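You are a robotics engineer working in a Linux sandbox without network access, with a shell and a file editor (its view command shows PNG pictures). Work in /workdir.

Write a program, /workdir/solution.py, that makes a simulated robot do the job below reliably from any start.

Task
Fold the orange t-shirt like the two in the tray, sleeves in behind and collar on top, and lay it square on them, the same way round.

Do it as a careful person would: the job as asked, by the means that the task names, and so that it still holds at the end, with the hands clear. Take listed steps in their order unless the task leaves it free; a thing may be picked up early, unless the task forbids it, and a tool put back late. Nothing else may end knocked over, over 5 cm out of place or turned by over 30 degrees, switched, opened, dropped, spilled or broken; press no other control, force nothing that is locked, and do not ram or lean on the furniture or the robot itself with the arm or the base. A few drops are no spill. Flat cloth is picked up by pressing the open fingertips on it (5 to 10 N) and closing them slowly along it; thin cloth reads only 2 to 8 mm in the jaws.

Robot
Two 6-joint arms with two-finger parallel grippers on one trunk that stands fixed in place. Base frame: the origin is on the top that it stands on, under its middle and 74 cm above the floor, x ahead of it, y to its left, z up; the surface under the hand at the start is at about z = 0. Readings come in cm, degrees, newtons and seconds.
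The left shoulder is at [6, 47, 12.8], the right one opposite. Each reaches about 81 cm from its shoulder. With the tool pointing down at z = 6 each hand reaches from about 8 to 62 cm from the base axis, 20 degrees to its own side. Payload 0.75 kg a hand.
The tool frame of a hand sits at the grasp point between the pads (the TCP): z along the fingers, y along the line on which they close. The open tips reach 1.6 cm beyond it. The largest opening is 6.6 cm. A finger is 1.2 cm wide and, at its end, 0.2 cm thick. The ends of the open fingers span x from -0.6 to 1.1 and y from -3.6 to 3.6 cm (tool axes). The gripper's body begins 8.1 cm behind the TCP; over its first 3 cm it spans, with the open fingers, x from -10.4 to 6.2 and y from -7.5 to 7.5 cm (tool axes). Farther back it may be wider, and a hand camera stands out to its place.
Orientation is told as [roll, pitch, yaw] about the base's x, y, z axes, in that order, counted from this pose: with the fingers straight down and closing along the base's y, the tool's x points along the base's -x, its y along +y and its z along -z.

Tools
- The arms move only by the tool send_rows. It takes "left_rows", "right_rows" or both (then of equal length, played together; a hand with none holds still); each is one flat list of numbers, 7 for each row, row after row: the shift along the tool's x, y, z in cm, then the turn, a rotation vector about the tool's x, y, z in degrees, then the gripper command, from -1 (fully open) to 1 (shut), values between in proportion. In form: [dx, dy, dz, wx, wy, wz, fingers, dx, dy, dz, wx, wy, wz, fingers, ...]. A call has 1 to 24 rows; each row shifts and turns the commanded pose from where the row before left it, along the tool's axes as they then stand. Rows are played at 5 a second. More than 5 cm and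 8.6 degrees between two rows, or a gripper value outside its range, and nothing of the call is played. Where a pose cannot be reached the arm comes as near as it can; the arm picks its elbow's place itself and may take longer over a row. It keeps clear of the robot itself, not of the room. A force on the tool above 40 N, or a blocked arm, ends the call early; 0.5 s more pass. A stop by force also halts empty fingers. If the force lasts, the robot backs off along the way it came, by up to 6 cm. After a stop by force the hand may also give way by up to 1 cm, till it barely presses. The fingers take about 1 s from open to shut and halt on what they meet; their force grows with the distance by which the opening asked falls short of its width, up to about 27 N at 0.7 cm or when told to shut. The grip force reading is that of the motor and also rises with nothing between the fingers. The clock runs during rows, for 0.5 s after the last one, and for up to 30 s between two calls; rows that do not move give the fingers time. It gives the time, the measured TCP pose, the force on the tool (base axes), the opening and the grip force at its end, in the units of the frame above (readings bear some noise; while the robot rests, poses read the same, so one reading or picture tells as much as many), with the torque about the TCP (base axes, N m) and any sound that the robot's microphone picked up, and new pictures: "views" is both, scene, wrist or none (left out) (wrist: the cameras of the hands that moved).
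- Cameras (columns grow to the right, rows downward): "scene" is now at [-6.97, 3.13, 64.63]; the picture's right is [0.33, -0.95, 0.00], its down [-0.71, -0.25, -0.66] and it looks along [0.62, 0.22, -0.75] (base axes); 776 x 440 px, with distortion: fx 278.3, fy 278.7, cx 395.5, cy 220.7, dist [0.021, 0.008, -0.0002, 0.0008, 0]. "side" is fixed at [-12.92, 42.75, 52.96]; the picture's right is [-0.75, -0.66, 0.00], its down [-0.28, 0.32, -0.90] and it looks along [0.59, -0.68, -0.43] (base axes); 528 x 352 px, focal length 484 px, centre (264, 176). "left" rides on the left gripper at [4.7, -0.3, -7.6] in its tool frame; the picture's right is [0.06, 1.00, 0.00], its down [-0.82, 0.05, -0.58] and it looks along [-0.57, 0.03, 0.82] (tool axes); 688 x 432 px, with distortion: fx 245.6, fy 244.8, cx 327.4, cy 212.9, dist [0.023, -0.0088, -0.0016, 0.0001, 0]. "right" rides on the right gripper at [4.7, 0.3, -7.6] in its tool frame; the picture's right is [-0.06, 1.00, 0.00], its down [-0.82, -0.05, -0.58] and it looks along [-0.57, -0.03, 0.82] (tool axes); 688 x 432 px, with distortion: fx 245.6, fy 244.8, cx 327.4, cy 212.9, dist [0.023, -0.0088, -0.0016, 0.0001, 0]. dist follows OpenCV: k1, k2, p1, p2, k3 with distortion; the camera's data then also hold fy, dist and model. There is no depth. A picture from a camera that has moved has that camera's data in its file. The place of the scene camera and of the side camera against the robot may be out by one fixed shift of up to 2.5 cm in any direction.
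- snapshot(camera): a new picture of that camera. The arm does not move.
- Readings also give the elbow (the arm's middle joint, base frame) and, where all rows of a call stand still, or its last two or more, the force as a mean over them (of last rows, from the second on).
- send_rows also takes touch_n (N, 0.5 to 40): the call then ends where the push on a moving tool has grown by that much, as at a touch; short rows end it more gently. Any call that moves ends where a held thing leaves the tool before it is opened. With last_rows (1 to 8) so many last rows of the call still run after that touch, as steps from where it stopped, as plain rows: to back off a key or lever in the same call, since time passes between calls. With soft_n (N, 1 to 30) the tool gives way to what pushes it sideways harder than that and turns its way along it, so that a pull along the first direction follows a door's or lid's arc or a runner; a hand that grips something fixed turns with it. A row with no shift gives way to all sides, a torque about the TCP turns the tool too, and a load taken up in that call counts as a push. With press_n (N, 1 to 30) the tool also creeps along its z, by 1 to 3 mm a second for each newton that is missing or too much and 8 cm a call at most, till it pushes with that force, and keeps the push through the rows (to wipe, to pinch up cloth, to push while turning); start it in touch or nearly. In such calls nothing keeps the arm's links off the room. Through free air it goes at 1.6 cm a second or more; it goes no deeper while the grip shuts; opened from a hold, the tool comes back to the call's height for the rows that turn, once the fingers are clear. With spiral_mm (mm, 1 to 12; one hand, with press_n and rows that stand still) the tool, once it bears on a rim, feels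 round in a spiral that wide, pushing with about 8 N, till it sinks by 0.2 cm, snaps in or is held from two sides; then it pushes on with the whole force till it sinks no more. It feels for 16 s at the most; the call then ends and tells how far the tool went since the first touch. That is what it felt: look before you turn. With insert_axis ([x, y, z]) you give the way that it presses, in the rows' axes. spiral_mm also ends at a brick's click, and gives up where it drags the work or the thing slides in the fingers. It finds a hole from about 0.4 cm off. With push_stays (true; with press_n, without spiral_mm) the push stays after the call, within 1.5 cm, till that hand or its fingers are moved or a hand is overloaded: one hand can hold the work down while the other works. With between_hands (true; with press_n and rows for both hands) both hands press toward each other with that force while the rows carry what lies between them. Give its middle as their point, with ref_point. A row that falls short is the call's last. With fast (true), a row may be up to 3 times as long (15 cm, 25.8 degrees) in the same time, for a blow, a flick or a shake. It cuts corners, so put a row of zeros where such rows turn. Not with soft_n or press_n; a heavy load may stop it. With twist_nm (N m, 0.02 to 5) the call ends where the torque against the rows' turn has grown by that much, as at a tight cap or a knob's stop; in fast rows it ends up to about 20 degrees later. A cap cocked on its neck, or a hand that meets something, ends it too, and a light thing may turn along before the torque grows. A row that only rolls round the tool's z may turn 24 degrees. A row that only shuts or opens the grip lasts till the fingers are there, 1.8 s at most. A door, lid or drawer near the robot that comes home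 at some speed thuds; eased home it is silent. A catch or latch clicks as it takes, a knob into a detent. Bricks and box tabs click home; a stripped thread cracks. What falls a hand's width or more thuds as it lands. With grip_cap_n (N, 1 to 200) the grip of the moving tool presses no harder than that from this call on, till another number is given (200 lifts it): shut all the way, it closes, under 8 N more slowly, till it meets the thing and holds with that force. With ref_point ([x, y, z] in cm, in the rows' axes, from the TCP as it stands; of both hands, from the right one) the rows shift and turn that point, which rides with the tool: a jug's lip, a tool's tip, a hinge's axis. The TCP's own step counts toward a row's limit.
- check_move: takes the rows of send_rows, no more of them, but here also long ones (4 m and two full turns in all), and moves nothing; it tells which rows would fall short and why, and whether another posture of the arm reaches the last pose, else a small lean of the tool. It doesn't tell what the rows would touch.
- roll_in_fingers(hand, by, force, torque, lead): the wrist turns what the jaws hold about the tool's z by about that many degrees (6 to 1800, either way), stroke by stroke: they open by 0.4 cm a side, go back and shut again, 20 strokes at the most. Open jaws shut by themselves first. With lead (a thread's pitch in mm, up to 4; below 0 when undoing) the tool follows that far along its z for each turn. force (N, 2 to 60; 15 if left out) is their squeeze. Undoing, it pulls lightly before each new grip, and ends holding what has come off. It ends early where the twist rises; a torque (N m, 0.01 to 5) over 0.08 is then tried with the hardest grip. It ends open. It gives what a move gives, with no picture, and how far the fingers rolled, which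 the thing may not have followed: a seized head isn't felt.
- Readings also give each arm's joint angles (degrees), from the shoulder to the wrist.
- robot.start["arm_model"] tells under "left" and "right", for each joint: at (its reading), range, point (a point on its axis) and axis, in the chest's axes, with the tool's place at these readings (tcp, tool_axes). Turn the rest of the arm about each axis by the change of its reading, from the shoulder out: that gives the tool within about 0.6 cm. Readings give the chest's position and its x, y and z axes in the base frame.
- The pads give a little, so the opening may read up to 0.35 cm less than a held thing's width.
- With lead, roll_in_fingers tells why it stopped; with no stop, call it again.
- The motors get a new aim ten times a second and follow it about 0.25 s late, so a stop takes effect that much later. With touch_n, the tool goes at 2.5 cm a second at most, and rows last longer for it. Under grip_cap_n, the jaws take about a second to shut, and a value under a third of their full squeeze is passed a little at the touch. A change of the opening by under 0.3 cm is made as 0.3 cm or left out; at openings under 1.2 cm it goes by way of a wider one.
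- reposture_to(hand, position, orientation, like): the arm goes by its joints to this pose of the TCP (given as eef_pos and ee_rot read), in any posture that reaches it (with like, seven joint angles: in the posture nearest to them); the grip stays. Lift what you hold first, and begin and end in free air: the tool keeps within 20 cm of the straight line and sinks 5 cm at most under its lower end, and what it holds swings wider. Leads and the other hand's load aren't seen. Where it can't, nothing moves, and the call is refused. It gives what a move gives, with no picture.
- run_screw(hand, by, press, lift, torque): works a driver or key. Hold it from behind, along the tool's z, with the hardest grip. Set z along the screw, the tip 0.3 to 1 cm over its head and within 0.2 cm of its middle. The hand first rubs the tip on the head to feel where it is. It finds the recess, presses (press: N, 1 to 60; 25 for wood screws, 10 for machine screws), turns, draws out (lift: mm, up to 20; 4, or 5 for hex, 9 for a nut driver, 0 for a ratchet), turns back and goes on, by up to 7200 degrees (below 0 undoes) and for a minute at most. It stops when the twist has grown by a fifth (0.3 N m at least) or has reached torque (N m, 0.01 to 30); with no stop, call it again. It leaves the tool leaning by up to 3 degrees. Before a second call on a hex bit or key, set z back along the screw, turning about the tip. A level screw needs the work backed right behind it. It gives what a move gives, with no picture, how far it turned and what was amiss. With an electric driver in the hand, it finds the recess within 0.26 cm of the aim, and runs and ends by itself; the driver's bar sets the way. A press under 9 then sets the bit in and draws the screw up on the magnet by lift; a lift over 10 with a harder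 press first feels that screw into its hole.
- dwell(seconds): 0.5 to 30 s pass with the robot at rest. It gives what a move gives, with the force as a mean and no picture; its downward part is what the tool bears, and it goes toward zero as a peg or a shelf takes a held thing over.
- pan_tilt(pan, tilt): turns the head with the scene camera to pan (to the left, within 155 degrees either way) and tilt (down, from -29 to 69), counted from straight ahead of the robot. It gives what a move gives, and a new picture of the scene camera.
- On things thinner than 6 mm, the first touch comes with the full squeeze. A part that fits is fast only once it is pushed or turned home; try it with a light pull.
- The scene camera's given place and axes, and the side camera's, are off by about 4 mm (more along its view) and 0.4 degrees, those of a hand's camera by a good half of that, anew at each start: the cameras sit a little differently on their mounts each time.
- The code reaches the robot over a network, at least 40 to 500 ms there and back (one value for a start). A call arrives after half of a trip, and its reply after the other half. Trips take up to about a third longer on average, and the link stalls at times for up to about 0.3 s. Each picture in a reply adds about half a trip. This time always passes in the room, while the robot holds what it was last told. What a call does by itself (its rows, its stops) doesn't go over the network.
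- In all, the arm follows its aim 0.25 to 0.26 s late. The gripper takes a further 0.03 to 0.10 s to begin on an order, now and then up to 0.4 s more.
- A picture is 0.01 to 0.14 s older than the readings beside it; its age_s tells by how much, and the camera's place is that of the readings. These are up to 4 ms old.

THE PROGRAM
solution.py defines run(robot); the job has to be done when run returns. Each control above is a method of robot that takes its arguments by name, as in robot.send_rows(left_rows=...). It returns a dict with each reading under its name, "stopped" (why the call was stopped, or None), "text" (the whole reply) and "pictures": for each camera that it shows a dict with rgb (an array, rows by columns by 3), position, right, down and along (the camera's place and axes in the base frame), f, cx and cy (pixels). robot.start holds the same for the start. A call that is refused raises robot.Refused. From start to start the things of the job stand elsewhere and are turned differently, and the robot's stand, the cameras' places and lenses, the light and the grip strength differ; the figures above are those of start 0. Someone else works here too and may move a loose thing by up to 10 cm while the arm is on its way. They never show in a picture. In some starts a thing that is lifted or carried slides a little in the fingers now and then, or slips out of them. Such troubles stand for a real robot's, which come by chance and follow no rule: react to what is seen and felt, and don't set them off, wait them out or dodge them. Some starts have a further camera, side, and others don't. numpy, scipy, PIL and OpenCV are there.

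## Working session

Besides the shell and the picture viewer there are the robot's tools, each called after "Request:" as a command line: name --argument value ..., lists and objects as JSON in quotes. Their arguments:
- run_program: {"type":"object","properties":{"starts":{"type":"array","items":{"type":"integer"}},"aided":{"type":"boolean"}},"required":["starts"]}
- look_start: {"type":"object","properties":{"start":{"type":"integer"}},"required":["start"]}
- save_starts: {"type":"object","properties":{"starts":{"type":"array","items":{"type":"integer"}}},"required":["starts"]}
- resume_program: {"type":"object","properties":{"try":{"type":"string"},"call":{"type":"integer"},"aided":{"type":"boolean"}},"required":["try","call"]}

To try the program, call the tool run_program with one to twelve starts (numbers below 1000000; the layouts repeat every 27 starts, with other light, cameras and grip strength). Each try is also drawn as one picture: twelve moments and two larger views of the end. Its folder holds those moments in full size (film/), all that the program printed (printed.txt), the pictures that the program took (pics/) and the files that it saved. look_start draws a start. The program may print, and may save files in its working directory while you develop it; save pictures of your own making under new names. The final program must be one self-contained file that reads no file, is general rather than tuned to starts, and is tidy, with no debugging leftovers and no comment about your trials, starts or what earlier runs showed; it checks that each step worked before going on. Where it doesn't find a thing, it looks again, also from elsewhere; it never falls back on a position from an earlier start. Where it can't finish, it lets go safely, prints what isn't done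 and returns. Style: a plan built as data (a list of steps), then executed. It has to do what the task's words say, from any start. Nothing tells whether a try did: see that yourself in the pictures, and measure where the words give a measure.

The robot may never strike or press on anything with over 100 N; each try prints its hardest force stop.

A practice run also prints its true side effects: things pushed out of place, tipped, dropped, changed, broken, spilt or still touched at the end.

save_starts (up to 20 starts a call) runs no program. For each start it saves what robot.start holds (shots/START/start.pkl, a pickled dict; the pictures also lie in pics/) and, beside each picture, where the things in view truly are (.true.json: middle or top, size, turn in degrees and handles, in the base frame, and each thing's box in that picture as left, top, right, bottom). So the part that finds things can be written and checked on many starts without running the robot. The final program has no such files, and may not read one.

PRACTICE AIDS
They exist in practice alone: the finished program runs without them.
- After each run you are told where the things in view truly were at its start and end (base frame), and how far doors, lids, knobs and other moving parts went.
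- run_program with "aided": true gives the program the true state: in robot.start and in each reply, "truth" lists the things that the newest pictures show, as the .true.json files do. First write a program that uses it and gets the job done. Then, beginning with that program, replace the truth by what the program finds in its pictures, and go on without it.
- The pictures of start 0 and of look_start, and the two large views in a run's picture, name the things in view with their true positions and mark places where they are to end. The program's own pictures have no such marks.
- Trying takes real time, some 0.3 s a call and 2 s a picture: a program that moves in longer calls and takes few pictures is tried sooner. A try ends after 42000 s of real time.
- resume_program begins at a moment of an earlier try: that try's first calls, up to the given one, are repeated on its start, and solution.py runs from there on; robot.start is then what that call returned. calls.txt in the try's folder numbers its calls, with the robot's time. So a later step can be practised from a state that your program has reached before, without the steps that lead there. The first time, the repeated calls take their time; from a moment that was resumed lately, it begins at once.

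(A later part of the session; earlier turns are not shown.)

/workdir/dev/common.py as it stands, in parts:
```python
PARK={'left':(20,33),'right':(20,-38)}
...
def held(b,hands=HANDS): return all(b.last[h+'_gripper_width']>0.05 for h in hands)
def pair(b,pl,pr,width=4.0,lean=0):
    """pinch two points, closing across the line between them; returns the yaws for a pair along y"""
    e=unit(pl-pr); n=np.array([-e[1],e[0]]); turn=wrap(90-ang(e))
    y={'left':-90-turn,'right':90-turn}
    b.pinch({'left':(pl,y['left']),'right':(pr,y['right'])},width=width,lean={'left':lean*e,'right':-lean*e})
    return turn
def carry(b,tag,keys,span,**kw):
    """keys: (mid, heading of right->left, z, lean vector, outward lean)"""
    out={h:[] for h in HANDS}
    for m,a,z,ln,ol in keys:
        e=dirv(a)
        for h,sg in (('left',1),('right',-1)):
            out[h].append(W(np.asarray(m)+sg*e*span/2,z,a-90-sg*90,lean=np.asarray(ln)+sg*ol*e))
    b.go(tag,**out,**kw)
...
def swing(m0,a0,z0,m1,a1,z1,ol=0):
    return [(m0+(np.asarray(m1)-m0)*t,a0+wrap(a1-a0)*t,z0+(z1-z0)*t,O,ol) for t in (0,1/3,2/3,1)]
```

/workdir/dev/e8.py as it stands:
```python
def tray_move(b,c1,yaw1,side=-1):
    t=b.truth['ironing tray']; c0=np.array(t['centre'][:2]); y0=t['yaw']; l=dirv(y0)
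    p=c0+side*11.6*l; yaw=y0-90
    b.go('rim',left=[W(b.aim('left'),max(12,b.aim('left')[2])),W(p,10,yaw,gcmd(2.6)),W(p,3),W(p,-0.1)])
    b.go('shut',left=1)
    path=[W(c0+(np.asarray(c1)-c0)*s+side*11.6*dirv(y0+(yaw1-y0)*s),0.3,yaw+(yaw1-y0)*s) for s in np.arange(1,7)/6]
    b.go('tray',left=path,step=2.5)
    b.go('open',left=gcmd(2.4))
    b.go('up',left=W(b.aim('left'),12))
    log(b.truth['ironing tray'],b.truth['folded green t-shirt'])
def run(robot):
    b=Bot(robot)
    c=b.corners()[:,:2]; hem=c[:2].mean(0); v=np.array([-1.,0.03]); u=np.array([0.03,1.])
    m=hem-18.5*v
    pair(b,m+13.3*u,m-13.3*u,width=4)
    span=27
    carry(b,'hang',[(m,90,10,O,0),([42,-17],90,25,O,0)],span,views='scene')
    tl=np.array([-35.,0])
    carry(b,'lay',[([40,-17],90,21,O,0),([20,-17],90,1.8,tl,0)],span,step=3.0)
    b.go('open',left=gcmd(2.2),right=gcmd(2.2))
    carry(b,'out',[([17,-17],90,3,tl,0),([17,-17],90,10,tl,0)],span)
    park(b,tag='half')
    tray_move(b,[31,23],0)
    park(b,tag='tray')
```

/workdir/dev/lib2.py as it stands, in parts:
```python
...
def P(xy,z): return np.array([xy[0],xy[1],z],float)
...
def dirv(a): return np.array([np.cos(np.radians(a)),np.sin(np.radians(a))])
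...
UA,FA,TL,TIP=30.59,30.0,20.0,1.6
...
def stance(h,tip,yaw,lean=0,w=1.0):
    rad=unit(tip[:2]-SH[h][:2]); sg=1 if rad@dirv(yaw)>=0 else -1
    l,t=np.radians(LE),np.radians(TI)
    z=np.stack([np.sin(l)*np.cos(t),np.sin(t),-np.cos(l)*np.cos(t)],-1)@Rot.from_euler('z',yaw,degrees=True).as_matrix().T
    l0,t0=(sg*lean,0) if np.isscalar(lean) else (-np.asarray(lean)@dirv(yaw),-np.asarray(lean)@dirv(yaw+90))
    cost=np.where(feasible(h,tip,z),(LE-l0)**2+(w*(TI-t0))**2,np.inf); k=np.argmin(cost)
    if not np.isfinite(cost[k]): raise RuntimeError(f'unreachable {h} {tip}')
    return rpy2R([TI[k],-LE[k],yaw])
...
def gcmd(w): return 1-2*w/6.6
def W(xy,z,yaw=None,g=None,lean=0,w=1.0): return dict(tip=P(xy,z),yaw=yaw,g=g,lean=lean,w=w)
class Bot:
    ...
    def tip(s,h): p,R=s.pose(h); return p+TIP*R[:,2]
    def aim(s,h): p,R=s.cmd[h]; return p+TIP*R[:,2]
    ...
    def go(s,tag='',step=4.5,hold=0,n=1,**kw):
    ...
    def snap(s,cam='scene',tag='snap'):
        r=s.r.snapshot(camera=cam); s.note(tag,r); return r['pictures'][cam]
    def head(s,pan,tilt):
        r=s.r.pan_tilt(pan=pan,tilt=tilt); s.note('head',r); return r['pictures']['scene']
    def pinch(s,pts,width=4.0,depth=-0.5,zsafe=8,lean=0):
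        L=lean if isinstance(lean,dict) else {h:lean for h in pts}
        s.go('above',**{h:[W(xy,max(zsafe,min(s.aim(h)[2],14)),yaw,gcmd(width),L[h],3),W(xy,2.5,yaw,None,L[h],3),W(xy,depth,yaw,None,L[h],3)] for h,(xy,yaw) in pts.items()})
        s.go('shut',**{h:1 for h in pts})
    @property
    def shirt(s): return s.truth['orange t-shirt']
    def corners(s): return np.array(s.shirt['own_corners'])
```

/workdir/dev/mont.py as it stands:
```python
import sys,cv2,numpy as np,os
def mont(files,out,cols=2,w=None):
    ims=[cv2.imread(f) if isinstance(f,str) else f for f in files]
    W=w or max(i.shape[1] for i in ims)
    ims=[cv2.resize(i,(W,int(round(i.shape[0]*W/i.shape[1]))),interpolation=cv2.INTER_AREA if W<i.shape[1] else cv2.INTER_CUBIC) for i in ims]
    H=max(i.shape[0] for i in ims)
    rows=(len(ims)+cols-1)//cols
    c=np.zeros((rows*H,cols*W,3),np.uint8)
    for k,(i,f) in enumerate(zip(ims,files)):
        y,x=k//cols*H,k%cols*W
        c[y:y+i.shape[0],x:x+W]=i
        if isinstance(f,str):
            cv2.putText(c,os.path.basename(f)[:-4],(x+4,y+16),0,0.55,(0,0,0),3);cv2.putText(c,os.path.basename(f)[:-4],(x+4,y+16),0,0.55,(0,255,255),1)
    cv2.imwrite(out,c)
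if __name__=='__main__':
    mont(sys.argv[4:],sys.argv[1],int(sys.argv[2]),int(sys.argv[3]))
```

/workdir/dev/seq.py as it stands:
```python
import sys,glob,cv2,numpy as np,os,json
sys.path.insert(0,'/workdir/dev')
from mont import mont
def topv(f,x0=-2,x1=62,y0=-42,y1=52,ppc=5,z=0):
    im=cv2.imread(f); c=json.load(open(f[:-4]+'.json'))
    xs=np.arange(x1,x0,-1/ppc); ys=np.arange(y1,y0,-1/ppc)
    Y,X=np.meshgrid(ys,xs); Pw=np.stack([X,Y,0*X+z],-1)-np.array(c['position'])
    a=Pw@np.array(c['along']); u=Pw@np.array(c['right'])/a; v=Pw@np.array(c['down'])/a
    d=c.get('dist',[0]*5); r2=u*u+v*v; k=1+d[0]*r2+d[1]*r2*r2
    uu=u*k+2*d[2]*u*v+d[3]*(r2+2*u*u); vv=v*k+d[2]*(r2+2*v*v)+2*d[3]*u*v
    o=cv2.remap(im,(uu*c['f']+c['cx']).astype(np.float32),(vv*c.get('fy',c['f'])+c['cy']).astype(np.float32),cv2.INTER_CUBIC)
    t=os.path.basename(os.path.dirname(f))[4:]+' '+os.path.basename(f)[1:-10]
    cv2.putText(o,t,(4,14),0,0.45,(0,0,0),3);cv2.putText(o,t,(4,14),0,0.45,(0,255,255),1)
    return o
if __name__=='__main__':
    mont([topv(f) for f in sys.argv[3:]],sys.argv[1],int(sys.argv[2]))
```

```bash
cd /workdir; grep -v "^    r .*cmd \[ 20. -38" runs/013_start19/log.txt | cut -c1-150 | head -48; python dev/mont.py tmp/m.png 3 620 runs/013_start19/v*.png
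```

```text
      truth [[10.0, 9.5, 1.3], [9.2, -20.4, 1.7], [34.9, -24.1, 0.1], [36.5, 8.5, 0.1]] neck [45.9, -11.6, 0.2] open 0.8 top 3.5
1 [above] t=67.2 wall=4  
    l [29.1  7.2  0.9] [0.7, -0.9, -91.3] cmd [28.5  7.3 -0.5] F [0.9, -1.2, 3.7] w 4.06
    r [ 28.4 -19.1   0.5] [-0.4, -0.4, 87.9] cmd [ 27.7 -19.3  -0.5] F [2.3, 1.8, 3.3] w 3.85
      truth [[10.0, 9.5, 1.3], [9.2, -20.4, 1.7], [34.8, -24.2, 0.1], [36.5, 8.5, 0.1]] neck [45.9, -11.7, 0.2] open 0.8 top 3.1
2 [shut] t=72.9 wall=37  
    l [29.1  7.2  0.7] [0.9, -1.0, -91.4] cmd [28.5  7.3 -0.5] F [0.9, -1.0, 2.5] w 0.0
    r [ 28.4 -19.1   0.4] [-0.5, -0.5, 87.9] cmd [ 27.7 -19.3  -0.5] F [1.0, 1.5, 4.1] w 0.23
      truth [[9.9, 9.3, 1.3], [9.9, -20.4, 1.7], [33.6, -24.6, 0.1], [36.5, 8.5, 0.1]] neck [45.5, -12.0, 0.2] open 0.8 top 3.0
3 [hang] t=75.4 wall=53  
    l [42.1 -3.  26. ] [22.4, -28.3, -90.3] cmd [42.  -3.5 25. ] F [-8.0, 11.4, -6.9] w 0.0
    r [ 42.1 -30.7  25.1] [0.2, -0.1, 89.4] cmd [ 42.  -30.5  25. ] F [-7.7, -3.8, -6.6] w 0.23
      truth [[21.8, -28.1, 1.5], [35.1, -33.8, 3.6], [40.6, -39.2, 13.4], [44.6, -10.2, 0.8]] neck [51.9, -30.9, 2.9] open 0.35 top 26.0
4 [lay] t=78.6 wall=74  
    l [20.7 -3.3  2.8] [34.4, -0.5, -90.1] cmd [20.  -3.5  1.8] F [-0.4, 10.7, 0.5] w 0.0
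    r [ 20.5 -30.1   2.7] [-36.3, -1.5, 89.4] cmd [ 20.  -30.5   1.8] F [0.6, 0.8, 2.7] w 0.23
      truth [[20.8, -29.0, 1.7], [34.0, -34.1, 0.4], [31.6, -34.7, 0.1], [45.2, -11.0, 0.7]] neck [43.0, -31.3, 2.9] open 0.34 top 6.7
5 [open] t=79.9 wall=83  
    l [20.7 -3.3  2.8] [34.6, -0.4, -90.1] cmd [20.  -3.5  1.8] F [0.3, 7.9, 1.0] w 2.21
    r [ 20.4 -30.2   2.6] [-36.4, -1.2, 89.6] cmd [ 20.  -30.5   1.8] F [-1.2, 0.0, 3.2] w 2.24
      truth [[20.8, -29.0, 1.7], [34.0, -34.1, 0.3], [31.5, -34.7, 0.2], [45.2, -11.0, 0.7]] neck [43.1, -31.5, 1.9] open 0.35 top 6.2
6 [out] t=81.2 wall=87  
    l [17.6 -3.1  8.8] [35.0, 1.7, -90.0] cmd [17.  -3.5 10. ] F [-0.6, -0.5, -5.0] w 2.21
    r [ 17.3 -30.9  10. ] [-36.6, 0.5, 89.6] cmd [ 17.  -30.5  10. ] F [1.4, 0.0, -5.4] w 2.24
      truth [[20.8, -29.0, 1.6], [34.0, -34.1, 0.3], [31.5, -34.7, 0.2], [45.2, -11.0, 0.7]] neck [43.1, -31.5, 1.9] open 0.35 top 6.3
7 [half] t=85.0 wall=91  
    l [20.5 33.2 28.1] [-0.2, -0.1, -45.0] cmd [20. 33. 28.] F [0.3, -0.9, -4.4] w 2.21
      truth [[20.8, -29.0, 1.6], [34.0, -34.1, 0.3], [31.5, -34.7, 0.2], [45.2, -11.0, 0.7]] neck [43.1, -31.5, 1.9] open 0.35 top 6.3
8 [rim] t=87.8 wall=93  
    l [38.2 24.1  1.2] [-1.1, -0.9, -2.2] cmd [37.6 24.3 -0.1] F [0.1, -0.3, 3.1] w 2.5
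      truth [[20.8, -29.0, 1.6], [34.0, -34.1, 0.3], [31.5, -34.7, 0.2], [45.2, -11.0, 0.7]] neck [43.1, -31.5, 1.9] open 0.35 top 6.3
9 [shut] t=89.0 wall=95  
    l [38.3 24.1  1.1] [-1.3, -0.8, -2.7] cmd [37.6 24.3 -0.1] F [0.0, -1.3, 3.9] w 0.31
      truth [[20.8, -29.0, 1.6], [34.0, -34.1, 0.3], [31.5, -34.7, 0.2], [45.2, -11.0, 0.7]] neck [43.1, -31.5, 1.9] open 0.35 top 6.3
10 [tray] t=92.1 wall=101  
    l [20.2 22.8  1. ] [0.4, -0.9, -87.7] cmd [19.4 23.   0.3] F [3.2, -6.3, 6.4] w 0.57
      truth [[20.8, -29.0, 1.6], [34.0, -34.1, 0.3], [31.5, -34.7, 0.2], [45.2, -11.0, 0.7]] neck [43.1, -31.5, 1.9] open 0.35 top 6.3
11 [open] t=93.4 wall=103  
    l [20.  22.9  0.9] [0.3, -0.7, -89.5] cmd [19.4 23.   0.3] F [2.4, -4.3, 0.3] w 2.39
      truth [[20.8, -29.0, 1.6], [34.0, -34.1, 0.3], [31.5, -34.7, 0.2], [45.2, -11.0, 0.7]] neck [43.1, -31.5, 1.9] open 0.35 top 6.3
12 [up] t=94.7 wall=104  
    l [19.7 23.4 11.7] [-0.1, 0.3, -89.6] cmd [19.4 23.  12. ] F [1.6, -0.2, -5.0] w 2.39
      truth [[20.8, -29.0, 1.6], [34.0, -34.1, 0.3], [31.5, -34.7, 0.2], [45.2, -11.0, 0.7]] neck [43.1, -31.5, 1.9] open 0.35 top 6.3
{'name': 'ironing tray', 'centre': [31.3, 28.1, 0.7], 'size': [23.5, 30.0, 1.4], 'yaw': 21.0, 'tilt': 0, 'foot_top_z': [0.0, 1.4]} {'name': 'folded gr
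13 [tray] t=96.8 wall=107  
    l [20.4 33.4 27.8] [-0.3, 0.0, -45.5] cmd [20. 33. 28.] F [1.1, -1.6, -3.7] w 2.39
      truth [[20.8, -29.0, 1.6], [34.0, -34.1, 0.3], [31.5, -34.7, 0.2], [45.2, -11.0, 0.7]] neck [43.1, -31.5, 1.9] open 0.35 top 6.3
```

View /workdir/tmp/m.png

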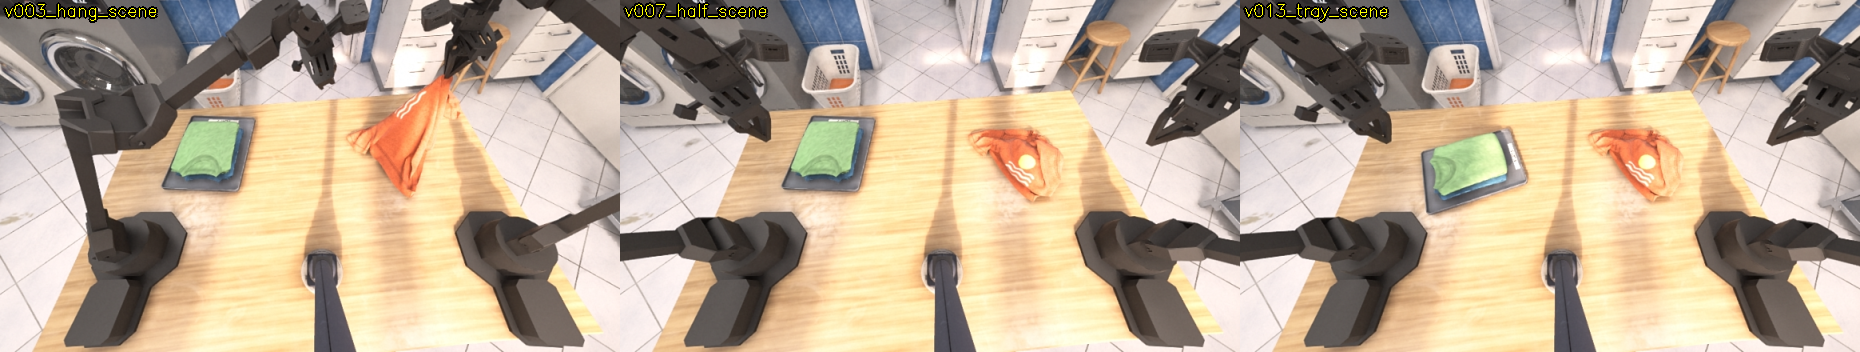

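```bash
cd /workdir; python - <<'E'
s=open('dev/lib2.py').read()
i=s.index('    def pinch'); j=s.index('    @property')
s=s[:i]+'''    def pinch(s,pts,width=4.0,depth=-0.6,zsafe=8,lean=0,press=9):
        L=lean if isinstance(lean,dict) else {h:lean for h in pts}
        s.go('above',**{h:[W(xy,max(zsafe,min(s.aim(h)[2],14)),yaw,gcmd(width),L[h],3),W(xy,3,yaw,None,L[h],3)] for h,(xy,yaw) in pts.items()})
        at={h:P(xy+np.clip((s.aim(h)-s.tip(h))[:2],-1,1),depth) for h,(xy,yaw) in pts.items()}
        for k in range(4):
            s.go('press',**{h:dict(tip=at[h],yaw=None,g=None,R=s.cmd[h][1]) for h in pts})
            low={h:press-s.last[h+'_wrist_force'][2] for h in pts}
            if max(low.values())<=0: break
            for h in pts:
                if low[h]>0: at[h]=at[h]-UP*min(0.9,(low[h]+2)/9)
        s.go('shut',**{h:1 for h in pts})
'''+s[j:]
open('dev/lib2.py','w').write(s)
open('dev/common.py','a').write('''def resumed(b):
    for h in HANDS:
        y=-45 if h=='left' else 45; R=stance(h,P(PARK[h],28),y); b.cmd[h]=(P(PARK[h],28)-TIP*R[:,2],R); b.yaw[h]=y
''')
s=open('dev/e8.py').read()
s=s.replace("b=Bot(robot)\n","b=Bot(robot); resumed(b)\n").replace("tray_move(b,[31,23],0)","tray_move(b,[31,19],-15)")
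open('dev/e8.py','w').write(s)
E
cat dev/lib2.py dev/common.py dev/e8.py > solution.py
cat > dev/lg.py <<'E'
import sys,re
# compact view of a dev log: one line per call
for f in sys.argv[1:]:
    out=[]
    for l in open(f):
        l=l.rstrip()
        m=re.match(r'\s+([lr]) \[(.*?)\] \[.*?\] cmd \[(.*?)\] F \[(.*?)\] w (.*)',l)
        if m: out[-1]+=f" |{m[1]} {','.join(m[2].split())} Fz{m[4].split(',')[2]} w{m[5]}"
        elif 'truth' in l[:12]: last=l
        else: out.append(re.sub(r' wall=\d+','',l)[:160].strip())
    print('\n'.join(out)); print(last)
E
```

```text
(no output)
```

Request:
resume_program --try "runs/011_start19" --call 22 --aided true

```text
start 19: the program ran to its end; ended at 96 s after 14 calls; force stops 0; side effects: wash tray was pushed out of place; picture: runs/014_start19/film.png
truly, at the start (base frame, cm): orange t-shirt middle [32.4, -3.8, 3.4], its own corners (two of the hem, then the upper outer ends) [[33.3, 1.2, 0.1], [34.5, -5.4, 0.1], [37.0, -12.0, 0.1], [27.3, 2.3, 0.1]], the middle of its top edge [34.2, -6.6, 6.2], 18% lying open; folded green t-shirt middle [37.4, 36.4, 3.5], turned 89.0 degrees; folded blue t-shirt middle [36.3, 36.7, 1.4], turned 86.0 degrees; ironing tray middle [38.0, 35.9, 0.7], turned 88.0 degrees
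truly, at the end (base frame, cm): orange t-shirt middle [32.5, -28.3, 2.1], its own corners (two of the hem, then the upper outer ends) [[24.5, -29.0, 0.5], [38.4, -36.2, 0.3], [30.1, -33.7, 2.9], [39.5, -12.5, 0.9]], the middle of its top edge [39.1, -33.9, 1.2], 28% lying open; folded green t-shirt middle [33.1, 23.5, 3.5], turned 3.0 degrees; folded blue t-shirt middle [33.0, 24.5, 1.4], turned 0.0 degrees; ironing tray middle [32.7, 22.8, 0.7], turned 2.0 degrees
```

```bash
cd /workdir; python dev/lg.py runs/014_start19/log.txt; python dev/mont.py tmp/m.png 3 620 runs/014_start19/v*.png
```

```text
1 [above] t=67.0 |l 28.7,7.2,3.9 Fz 3.6 w4.03 |r 28.,-19.2,3.7 Fz 2.5 w3.85
2 [press] t=67.8 |l 28.6,7.4,0.2 Fz 10.9 w4.06 |r 28.,-19.1,0.3 Fz 11.1 w3.85
3 [shut] t=69.9 |l 28.8,7.3,0.1 Fz 3.4 w0.0 |r 28.2,-18.9,0.3 Fz 9.6 w0.31
4 [hang] t=72.4 |l 41.5,-3.1,25. Fz -4.9 w0.0 |r 41.6,-30.5,25. Fz -6.5 w0.31
5 [lay] t=75.8 |l 20.3,-3.6,2.3 Fz 2.3 w0.0 |r 20.4,-30.1,2.3 Fz 4.3 w0.31
6 [open] t=77.0 |l 20.3,-3.3,2.1 Fz 0.9 w2.21 |r 20.4,-30.1,2.3 Fz 2.5 w2.21
7 [out] t=78.3 |l 17.3,-3.2,8. Fz -4.9 w2.21 |r 17.3,-30.9,9.5 Fz -4.4 w2.21
8 [half] t=82.2 |l 20.,32.9,27.4 Fz -2.2 w2.21 |r 19.8,-38.3,27.8 Fz -6.2 w2.21
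9 [rim] t=85.0 |l 37.8,24.2,0.6 Fz 3.2 w2.5 |r 19.8,-38.3,27.8 Fz -6.7 w2.21
10 [shut] t=86.3 |l 37.8,24.2,0.5 Fz 8.5 w0.31 |r 19.8,-38.3,27.8 Fz -7.0 w2.21
11 [tray] t=90.6 |l 20.1,21.7,0.5 Fz 3.7 w0.47 |r 19.8,-38.3,27.8 Fz -6.0 w2.21
12 [open] t=91.8 |l 20.,21.7,0.5 Fz 4.0 w2.37 |r 19.8,-38.3,27.8 Fz -6.8 w2.21
13 [up] t=93.1 |l 19.8,22.2,11. Fz -4.4 w2.39 |r 19.8,-38.3,27.8 Fz -5.8 w2.21
{'name': 'ironing tray', 'centre': [32.7, 22.8, 0.7], 'size': [23.5, 30.0, 1.4], 'yaw': 2.0, 'tilt': 0, 'foot_top_z': [0.0, 1.4]} {'name': 'folded green t-shirt
14 [tray] t=95.6 |l 20.1,33.,27.5 Fz -3.3 w2.39 |r 19.8,-38.3,27.8 Fz -5.5 w2.21
      truth [[24.5, -29.0, 0.5], [38.4, -36.2, 0.3], [30.1, -33.7, 2.9], [39.5, -12.5, 0.9]] neck [39.1, -33.9, 1.2] open 0.28 top 6.0
```

View /workdir/tmp/m.png

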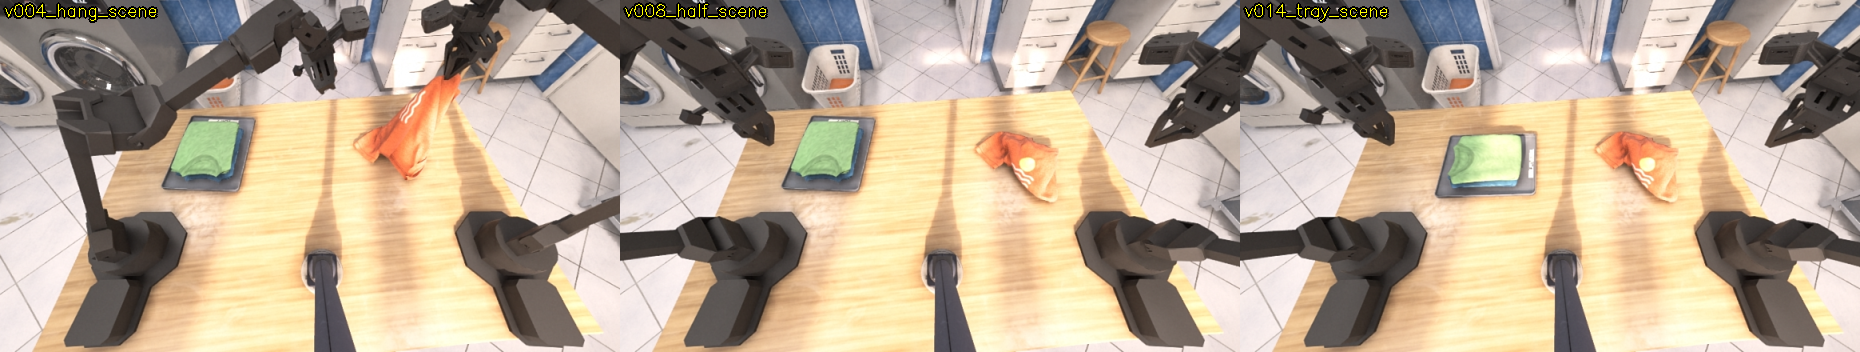

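```bash
cd /workdir; python - <<'E'
s=open('dev/e8.py').read()
s=s.replace("m=hem-18.5*v","m=np.array([27.5,-8.8]); u=dirv(84)")
s=s.replace("span=27\n","if not held(b): return\n    span=27\n")
open('dev/e8.py','w').write(s)
E
cat dev/lib2.py dev/common.py dev/e8.py > solution.py
```

```text
(no output)
```

Request:
resume_program --try "runs/011_start19" --call 22 --aided true

```text
start 19: the program ran to its end; ended at 99 s after 15 calls; force stops 0; side effects: wash tray was pushed out of place; picture: runs/015_start19/film.png
truly, at the start (base frame, cm): orange t-shirt middle [32.4, -3.8, 3.4], its own corners (two of the hem, then the upper outer ends) [[33.3, 1.2, 0.1], [34.5, -5.4, 0.1], [37.0, -12.0, 0.1], [27.3, 2.3, 0.1]], the middle of its top edge [34.2, -6.6, 6.2], 18% lying open; folded green t-shirt middle [37.4, 36.4, 3.5], turned 89.0 degrees; folded blue t-shirt middle [36.3, 36.7, 1.4], turned 86.0 degrees; ironing tray middle [38.0, 35.9, 0.7], turned 88.0 degrees
truly, at the end (base frame, cm): orange t-shirt middle [29.4, -16.5, 1.1], its own corners (two of the hem, then the upper outer ends) [[39.2, -2.5, 0.2], [39.2, -30.7, 0.2], [33.1, -31.7, 1.4], [31.9, -2.1, 1.2]], the middle of its top edge [39.2, -16.1, 1.3], 46% lying open; folded green t-shirt middle [33.0, 24.3, 3.5], turned 7.0 degrees; folded blue t-shirt middle [32.5, 25.3, 1.4], turned 4.0 degrees; ironing tray middle [32.6, 23.6, 0.7], turned 6.0 degrees
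```

```bash
cd /workdir; d=$(ls -d runs/*_start19 | tail -1); echo $d; python dev/lg.py $d/log.txt | sed -n '1,4p;$p'; python - $d <<'E'
import sys,glob; sys.path.insert(0,'dev')
from mont import mont
from seq import topv
import cv2
fs=sorted(glob.glob(sys.argv[1]+'/v*.png'))
mont([fs[0],topv(fs[-1],5,58,-45,45,8.6)],'tmp/m.png',2)
E
```

```text
runs/015_start19
1 [above] t=67.2 |l 29.2,4.4,3.9 Fz 3.6 w4.03 |r 26.4,-21.9,4. Fz 2.6 w3.95
2 [press] t=68.0 |l 28.9,4.3,0.4 Fz 11.9 w4.06 |r 26.2,-22.,0.2 Fz 3.9 w3.95
3 [press] t=68.9 |l 29.,4.2,0.4 Fz 16.0 w3.95 |r 26.4,-21.7,0.1 Fz 25.3 w3.98
4 [shut] t=74.6 |l 28.9,4.2,0.4 Fz 7.4 w0.39 |r 26.3,-21.3,0.1 Fz 21.1 w0.47
      truth [[39.2, -2.5, 0.2], [39.2, -30.7, 0.2], [33.1, -31.7, 1.4], [31.9, -2.1, 1.2]] neck [39.2, -16.1, 1.3] open 0.46 top 4.6
```

View /workdir/tmp/m.png

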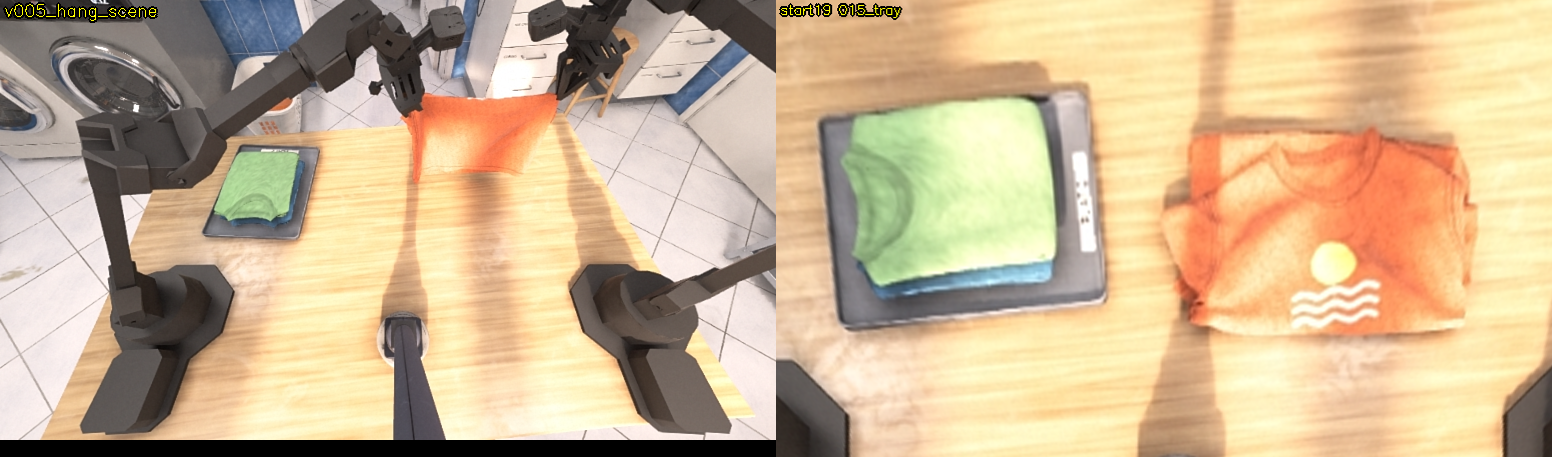

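```bash
cd /workdir; tail -2 runs/015_start19/calls.txt; cat > dev/e9.py <<'E'
def run(robot):
    b=Bot(robot); resumed(b)
    pl,pr=np.array([35.2,-8.0]),np.array([20.3,-8.0])
    pair(b,pl,pr,width=4,lean=24)
    if not held(b): return
    g=b.truth['folded green t-shirt']; c=np.array(g['centre'][:2]); n=dirv(g['yaw']); a=dirv(g['yaw']-90); A=g['yaw']+90
    span=15.3; m=c+1.4*a; Z=4.6; h=16.5
    carry(b,'hang',swing((pl+pr)/2,0,8,[30,-12],0,32,24)[::3]+swing(np.array([30,-12]),0,32,m-6*n,A,Z+33,24)[1:],span,views='scene',hold=3)
    b.snap('left','hang')
    carry(b,'layB',[(m-6*n,A,Z+31,O,24),(m+9.5*n,A,Z+h,O,24)],span,step=2.5,views='both')
    tl=-35*n
    carry(b,'layA',[(m+0.5*n,A,Z+h-7,tl/2,24),(m-8*n,A,Z+2.2,tl,24)],span,step=2.5,views='scene')
    b.go('open',left=gcmd(2.4),right=gcmd(2.4))
    carry(b,'out',[(m-11*n,A,Z+3.2,tl,24),(m-12*n,A,Z+10,tl/2,24)],span)
    b.go('look',right=W(PARK['right'],28,45),left=W(c+[0,0],22,-90,-1,lean=0),views='wrist')
    b.go('end',left=W([12,25],30,-45),views='scene'); b.snap('side','end')
E
cat dev/lib2.py dev/common.py dev/e9.py > solution.py
```

```text
36 96.8 s send_rows
37 99.3 s send_rows
```

Request:
resume_program --try "runs/015_start19" --call 37 --aided true

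```text
start 19: the program ran to its end; ended at 110 s after 6 calls; force stops 0; side effects: wash tray was pushed out of place; wash tee is still touched; picture: runs/016_start19/film.png
truly, at the start (base frame, cm): orange t-shirt middle [32.4, -3.8, 3.4], its own corners (two of the hem, then the upper outer ends) [[33.3, 1.2, 0.1], [34.5, -5.4, 0.1], [37.0, -12.0, 0.1], [27.3, 2.3, 0.1]], the middle of its top edge [34.2, -6.6, 6.2], 18% lying open; folded green t-shirt middle [37.4, 36.4, 3.5], turned 89.0 degrees; folded blue t-shirt middle [36.3, 36.7, 1.4], turned 86.0 degrees; ironing tray middle [38.0, 35.9, 0.7], turned 88.0 degrees
truly, at the end (base frame, cm): orange t-shirt middle [28.9, -16.1, 1.1], its own corners (two of the hem, then the upper outer ends) [[39.2, -2.4, 0.2], [38.3, -30.7, 0.2], [32.1, -31.1, 1.4], [31.2, -2.2, 1.3]], the middle of its top edge [39.0, -16.0, 1.3], 45% lying open; ironing tray middle [32.6, 23.6, 0.7], turned 6.0 degrees; folded green t-shirt middle [33.0, 24.3, 3.5], turned 7.0 degrees; folded blue t-shirt middle [32.5, 25.3, 1.4], turned 4.0 degrees
```

```bash
cd /workdir; d=$(ls -d runs/*_start19 | tail -1); echo $d; python dev/lg.py $d/log.txt; python dev/mont.py tmp/m.png 3 620 $d/v*.png
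```

```text
runs/016_start19
1 [above] t=104.2 stopped in row 18 (left hand): the arm was blocked (hand on the other arm); the commanded pose is now the measured one ['left hand out of reac |l 35.5,-4.7,15.4 Fz 1.2 w4.08 |r 20.9,-10.5,14.5 Fz -1.7 w3.95
2 [press] t=105.3  ['left hand out of reach, approached as far as the arm can: row 2 (row 2: the arm would meet the other arm; short by 2.9 cm and 0.0 degrees)' |l 35.5,-5.8,11.2 Fz 2.7 w4.08 |r 20.8,-9.,7.7 Fz 3.4 w4.03
3 [press] t=106.1  ['left hand out of reach, approached as far as the arm can: row 1 (row 1: the arm would meet the other arm; short by 1.5 cm and 0.0 degrees)' |l 35.3,-6.3,8.5 Fz 3.6 w4.08 |r 20.7,-8.7,4.6 Fz 3.0 w4.03
4 [press] t=107.0  ['left hand out of reach, approached as far as the arm can: row 1 (row 1: the arm would meet the other arm; short by 1.5 cm and 0.0 degrees)' |l 35.3,-6.5,6.4 Fz 2.6 w4.08 |r 20.5,-8.5,2.4 Fz 3.7 w4.03
5 [press] t=107.9  ['left hand out of reach, approached as far as the arm can: row 1 (row 1: the arm would meet the other arm; short by 1.5 cm and 0.0 degrees)' |l 35.5,-6.8,4.8 Fz 5.0 w4.08 |r 20.5,-8.5,0.7 Fz 9.6 w4.0
6 [shut] t=110.4 |l 35.5,-6.8,4.8 Fz 4.3 w0.0 |r 20.5,-8.3,0.7 Fz 8.9 w0.34
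      truth [[39.2, -2.4, 0.2], [38.3, -30.7, 0.2], [32.1, -31.1, 1.4], [31.2, -2.2, 1.3]] neck [39.0, -16.0, 1.3] open 0.45 top 4.7[ WARN:0@0.008] global loadsave.cpp:275 findDecoder imread_('runs/016_start19/v*.png'): can't open/read file: check file path/integrity
Traceback (most recent call last):
  File "/workdir/dev/mont.py", line 16, in <module>
    mont(sys.argv[4:],sys.argv[1],int(sys.argv[2]),int(sys.argv[3]))
    ~~~~^^^^^^^^^^^^^^^^^^^^^^^^^^^^^^^^^^^^^^^^^^^^^^^^^^^^^^^^^^^^
  File "/workdir/dev/mont.py", line 5, in mont
    ims=[cv2.resize(i,(W,int(round(i.shape[0]*W/i.shape[1]))),interpolation=cv2.INTER_AREA if W<i.shape[1] else cv2.INTER_CUBIC) for i in ims]
                                   ^^^^^^^
AttributeError: 'NoneType' object has no attribute 'shape'
```

View /workdir/tmp/m.png

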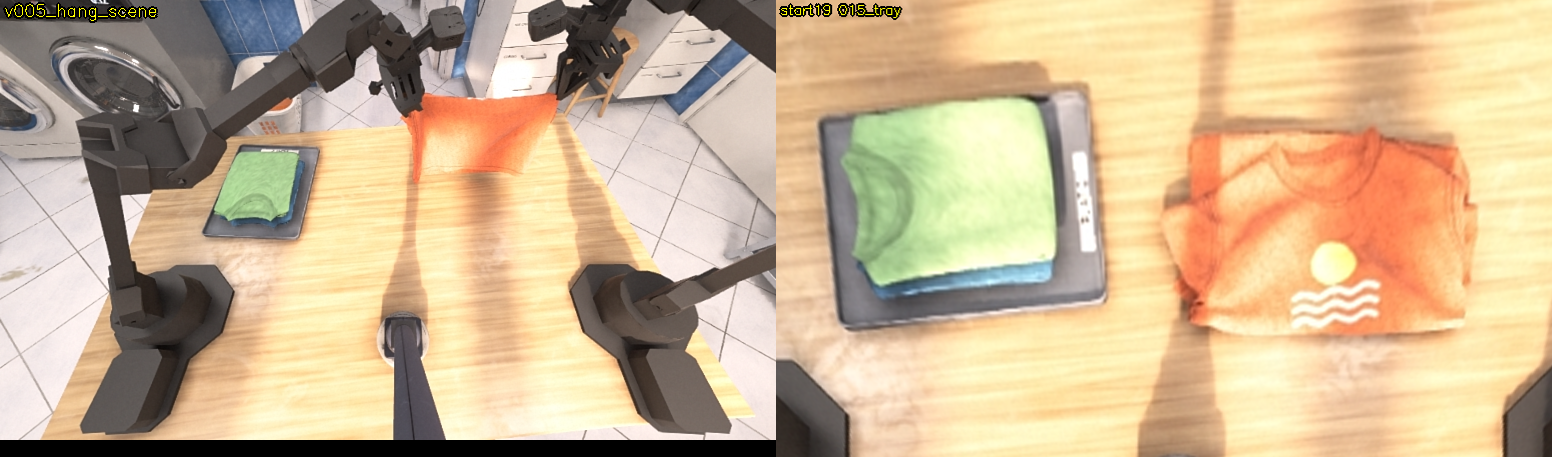

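```bash
cd /workdir; python - <<'E'
s=open('dev/common.py').read()
s=s.replace("y={'left':-90-turn,'right':90-turn}","y={'left':-90-turn+FLIP['left'],'right':90-turn+FLIP['right']}")
s=s.replace("z,a-90-sg*90,lean","z,a-90-sg*90+FLIP[h],lean")
s+="FLIP={'left':0,'right':0}\n"
open('dev/common.py','w').write(s)
s=open('dev/e9.py').read()
s=s.replace("resumed(b)\n","resumed(b); FLIP['left']=180\n",1)
open('dev/e9.py','w').write(s)
E
cat dev/lib2.py dev/common.py dev/e9.py > solution.py
```

```text
(no output)
```

Request:
resume_program --try "runs/015_start19" --call 37 --aided true

```text
start 19: the program ran to its end; ended at 133 s after 13 calls; force stops 0; side effects: wash tray was pushed out of place; picture: runs/017_start19/film.png
truly, at the start (base frame, cm): orange t-shirt middle [32.4, -3.8, 3.4], its own corners (two of the hem, then the upper outer ends) [[33.3, 1.2, 0.1], [34.5, -5.4, 0.1], [37.0, -12.0, 0.1], [27.3, 2.3, 0.1]], the middle of its top edge [34.2, -6.6, 6.2], 18% lying open; folded green t-shirt middle [37.4, 36.4, 3.5], turned 89.0 degrees; folded blue t-shirt middle [36.3, 36.7, 1.4], turned 86.0 degrees; ironing tray middle [38.0, 35.9, 0.7], turned 88.0 degrees
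truly, at the end (base frame, cm): orange t-shirt middle [33.3, 20.0, 6.6], its own corners (two of the hem, then the upper outer ends) [[28.7, 9.9, 2.8], [29.1, 10.0, 0.6], [30.6, 22.3, 4.6], [35.5, 25.1, 7.5]], the middle of its top edge [34.6, 33.4, 5.6], 25% lying open; folded green t-shirt middle [33.0, 24.3, 3.5], turned 7.0 degrees; folded blue t-shirt middle [32.5, 25.3, 1.4], turned 4.0 degrees; ironing tray middle [32.6, 23.6, 0.7], turned 6.0 degrees
```

```bash
cd /workdir; d=$(ls -d runs/*_start19 | tail -1); echo $d; python dev/lg.py $d/log.txt; python dev/mont.py tmp/m.png 3 620 $d/v*.png
```

```text
runs/017_start19
1 [above] t=102.9 |l 35.2,-7.7,3.2 Fz -0.5 w3.9 |r 20.3,-8.1,3.9 Fz 2.4 w3.85
2 [press] t=103.8 |l 35.4,-8.3,1. Fz 15.1 w3.9 |r 20.4,-7.8,0.7 Fz 13.0 w3.9
3 [shut] t=109.4 |l 35.6,-8.2,0.8 Fz 7.6 w0.39 |r 20.5,-7.8,0.7 Fz 11.1 w0.31
4 [hang] t=114.9 |l 28.,26.7,37. Fz 6.1 w0.34 |r 27.,11.4,37.4 Fz -2.2 w0.26
5 [hang] t=116.4 |l 26.8,29.8,37.6 Fz 6.3 w0.34 |r 27.9,14.3,37.8 Fz 1.8 w0.26
6 [hang] t=None
7 [layB] t=119.5 |l 41.1,31.9,21.4 Fz -2.9 w0.34 |r 42.8,16.3,21. Fz -1.8 w0.26
8 [layA] t=122.3  ['left hand out of reach, approached as far as the arm can: row 9 (row 9: joint 6 at its end (1 is at the shoulder); short by 1.2 cm and 2.0 d |l 26.9,30.1,9.1 Fz 1.9 w0.34 |r 27.8,14.5,6.8 Fz -1.1 w0.26
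9 [open] t=124.3  ["left hand out of reach, approached as far as the arm can: row 1 (row 1: the arm can't take that pose from this posture; short by 0.0 cm and |l 27.,30.1,9.2 Fz 1.2 w2.44 |r 27.8,14.4,6.8 Fz -0.4 w2.34
10 [out] t=125.2  ['left hand out of reach, approached as far as the arm can: row 1 (row 1: joint 6 at its end (1 is at the shoulder); short by 2.7 cm and 3.0 d |l 26.6,30.,9. Fz -0.3 w2.44 |r 25.6,14.1,6.8 Fz -2.3 w2.34
11 [look] t=130.5 |l 33.,25.2,21.6 Fz -2.8 w6.6 |r 19.7,-38.6,28.2 Fz -5.1 w2.34
12 [end] t=132.6 |l 12.5,24.9,29.5 Fz -3.3 w6.6 |r 19.7,-38.7,28.2 Fz -4.7 w2.34
13 [end] t=None
      truth [[28.7, 9.9, 2.8], [29.1, 10.0, 0.6], [30.6, 22.3, 4.6], [35.5, 25.1, 7.5]] neck [34.6, 33.4, 5.6] open 0.25 top 11.5
```

View /workdir/tmp/m.png

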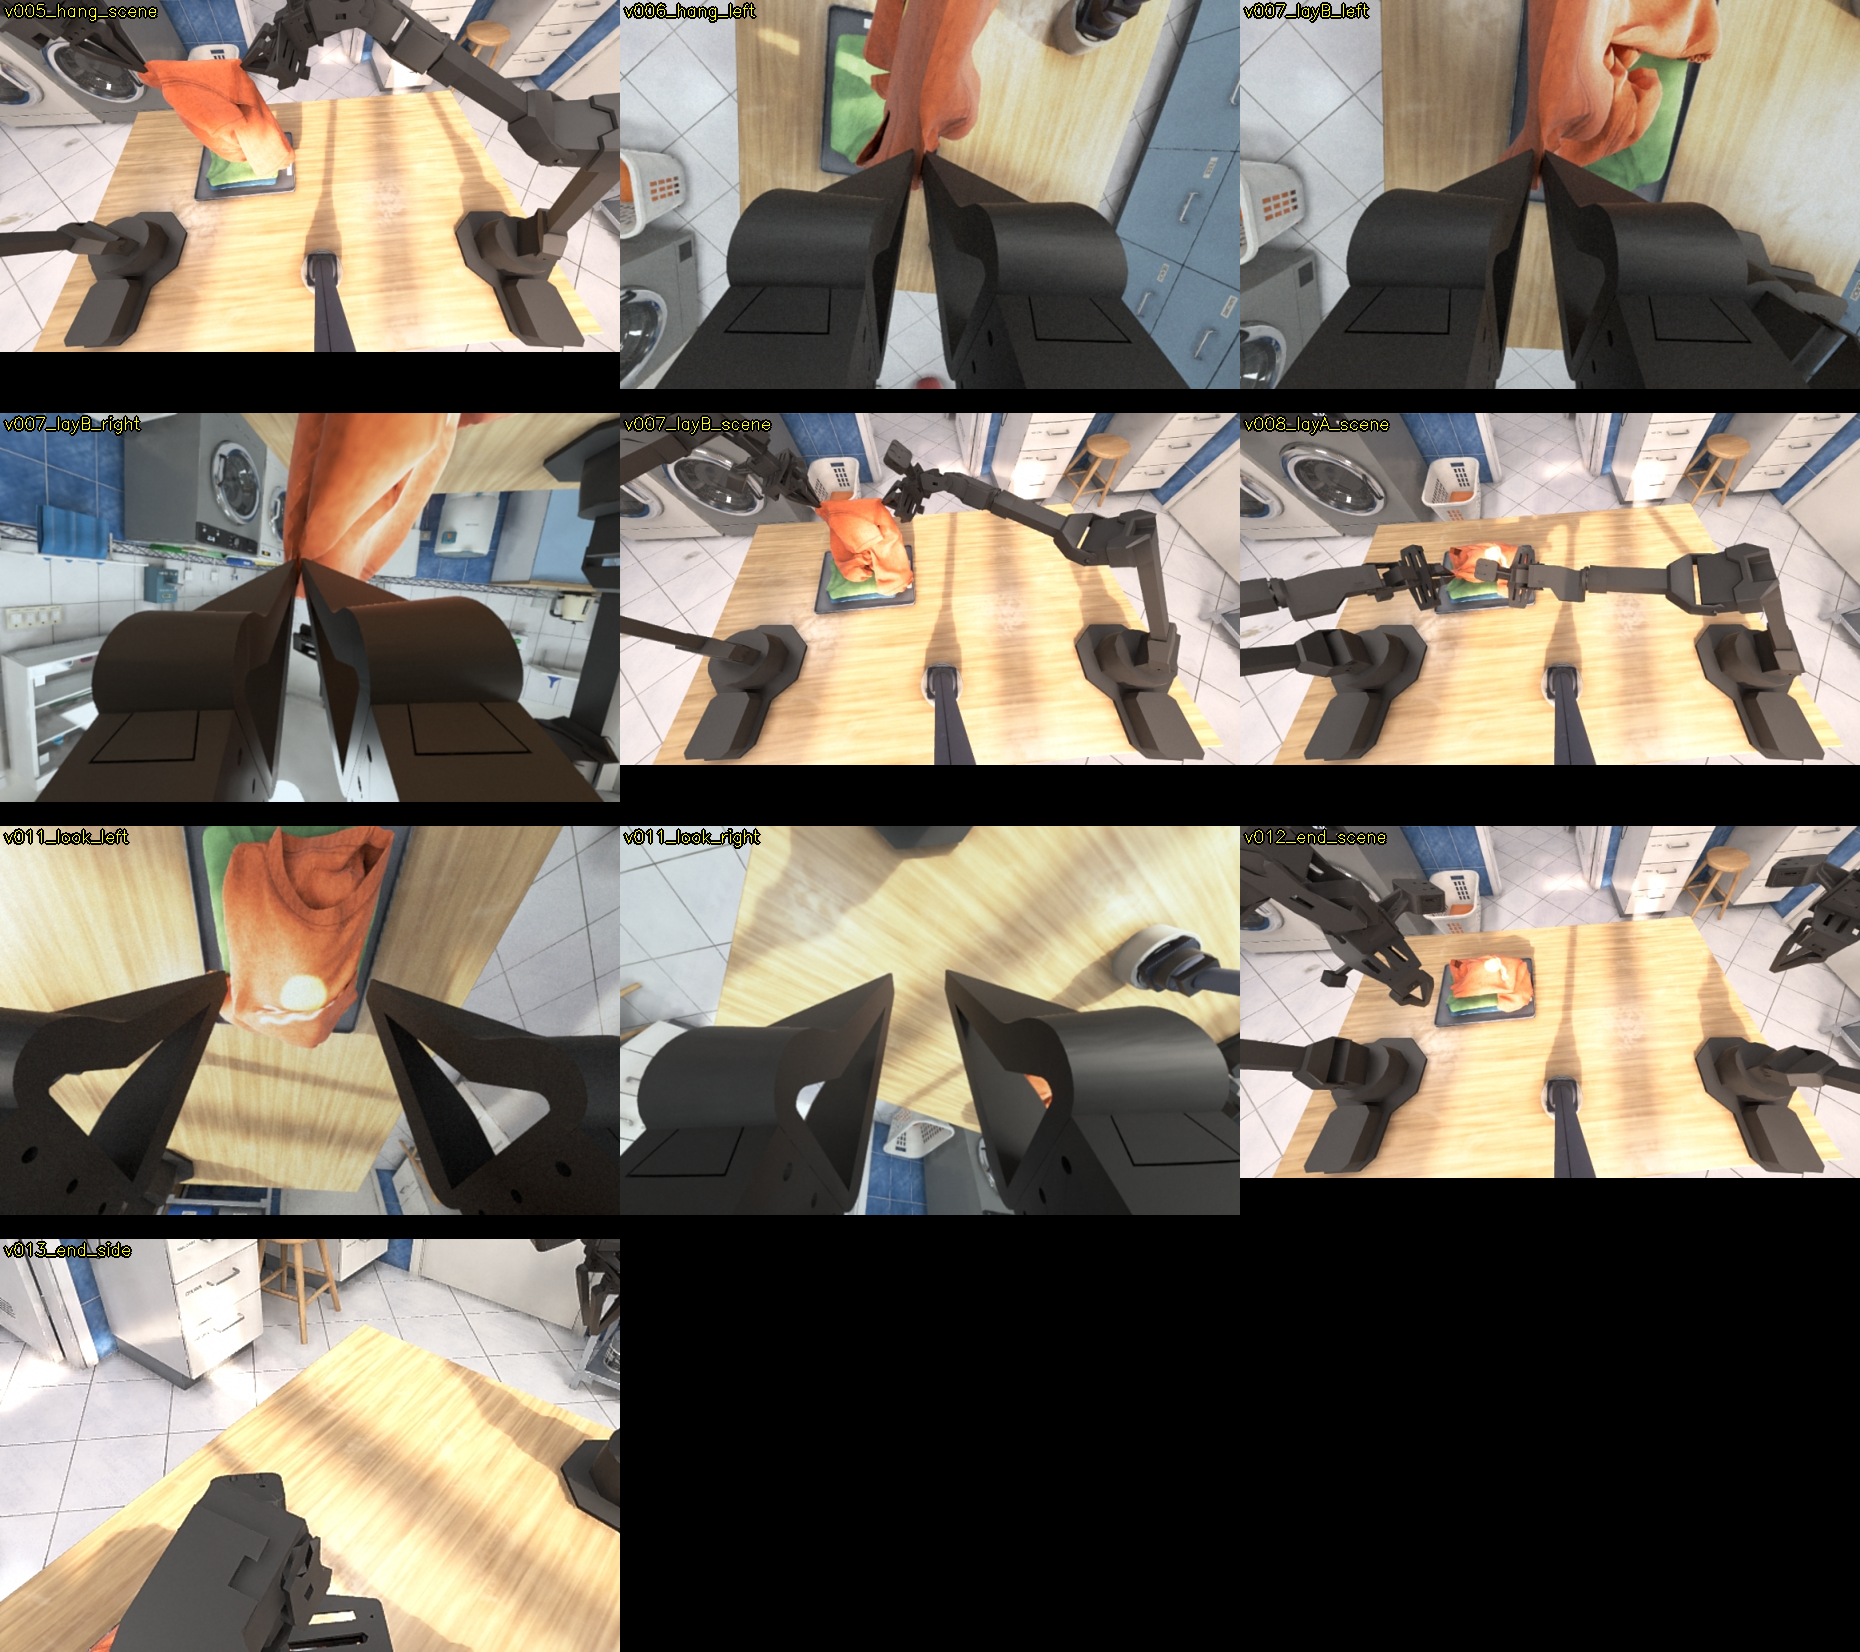

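```bash
cd /workdir; cat > dev/e10.py <<'E'
def run(robot):
    b=Bot(robot); resumed(b)
    pl,pr=np.array([36.0,-8.0]),np.array([38.0,-26.5])
    b.pinch({'left':(pl,0),'right':(pr,90)},width=6.4,lean={'left':np.array([0,20.]),'right':np.array([0,-24.])},press=18)
    b.go('lift',left=W(pl-[5,0],14,lean=np.array([0,20.])),right=W(pr-[7,0],14,lean=np.array([0,-24.])),views='both')
    b.snap('side','s')
E
cat dev/lib2.py dev/common.py dev/e10.py > solution.py
```

```text
(no output)
```

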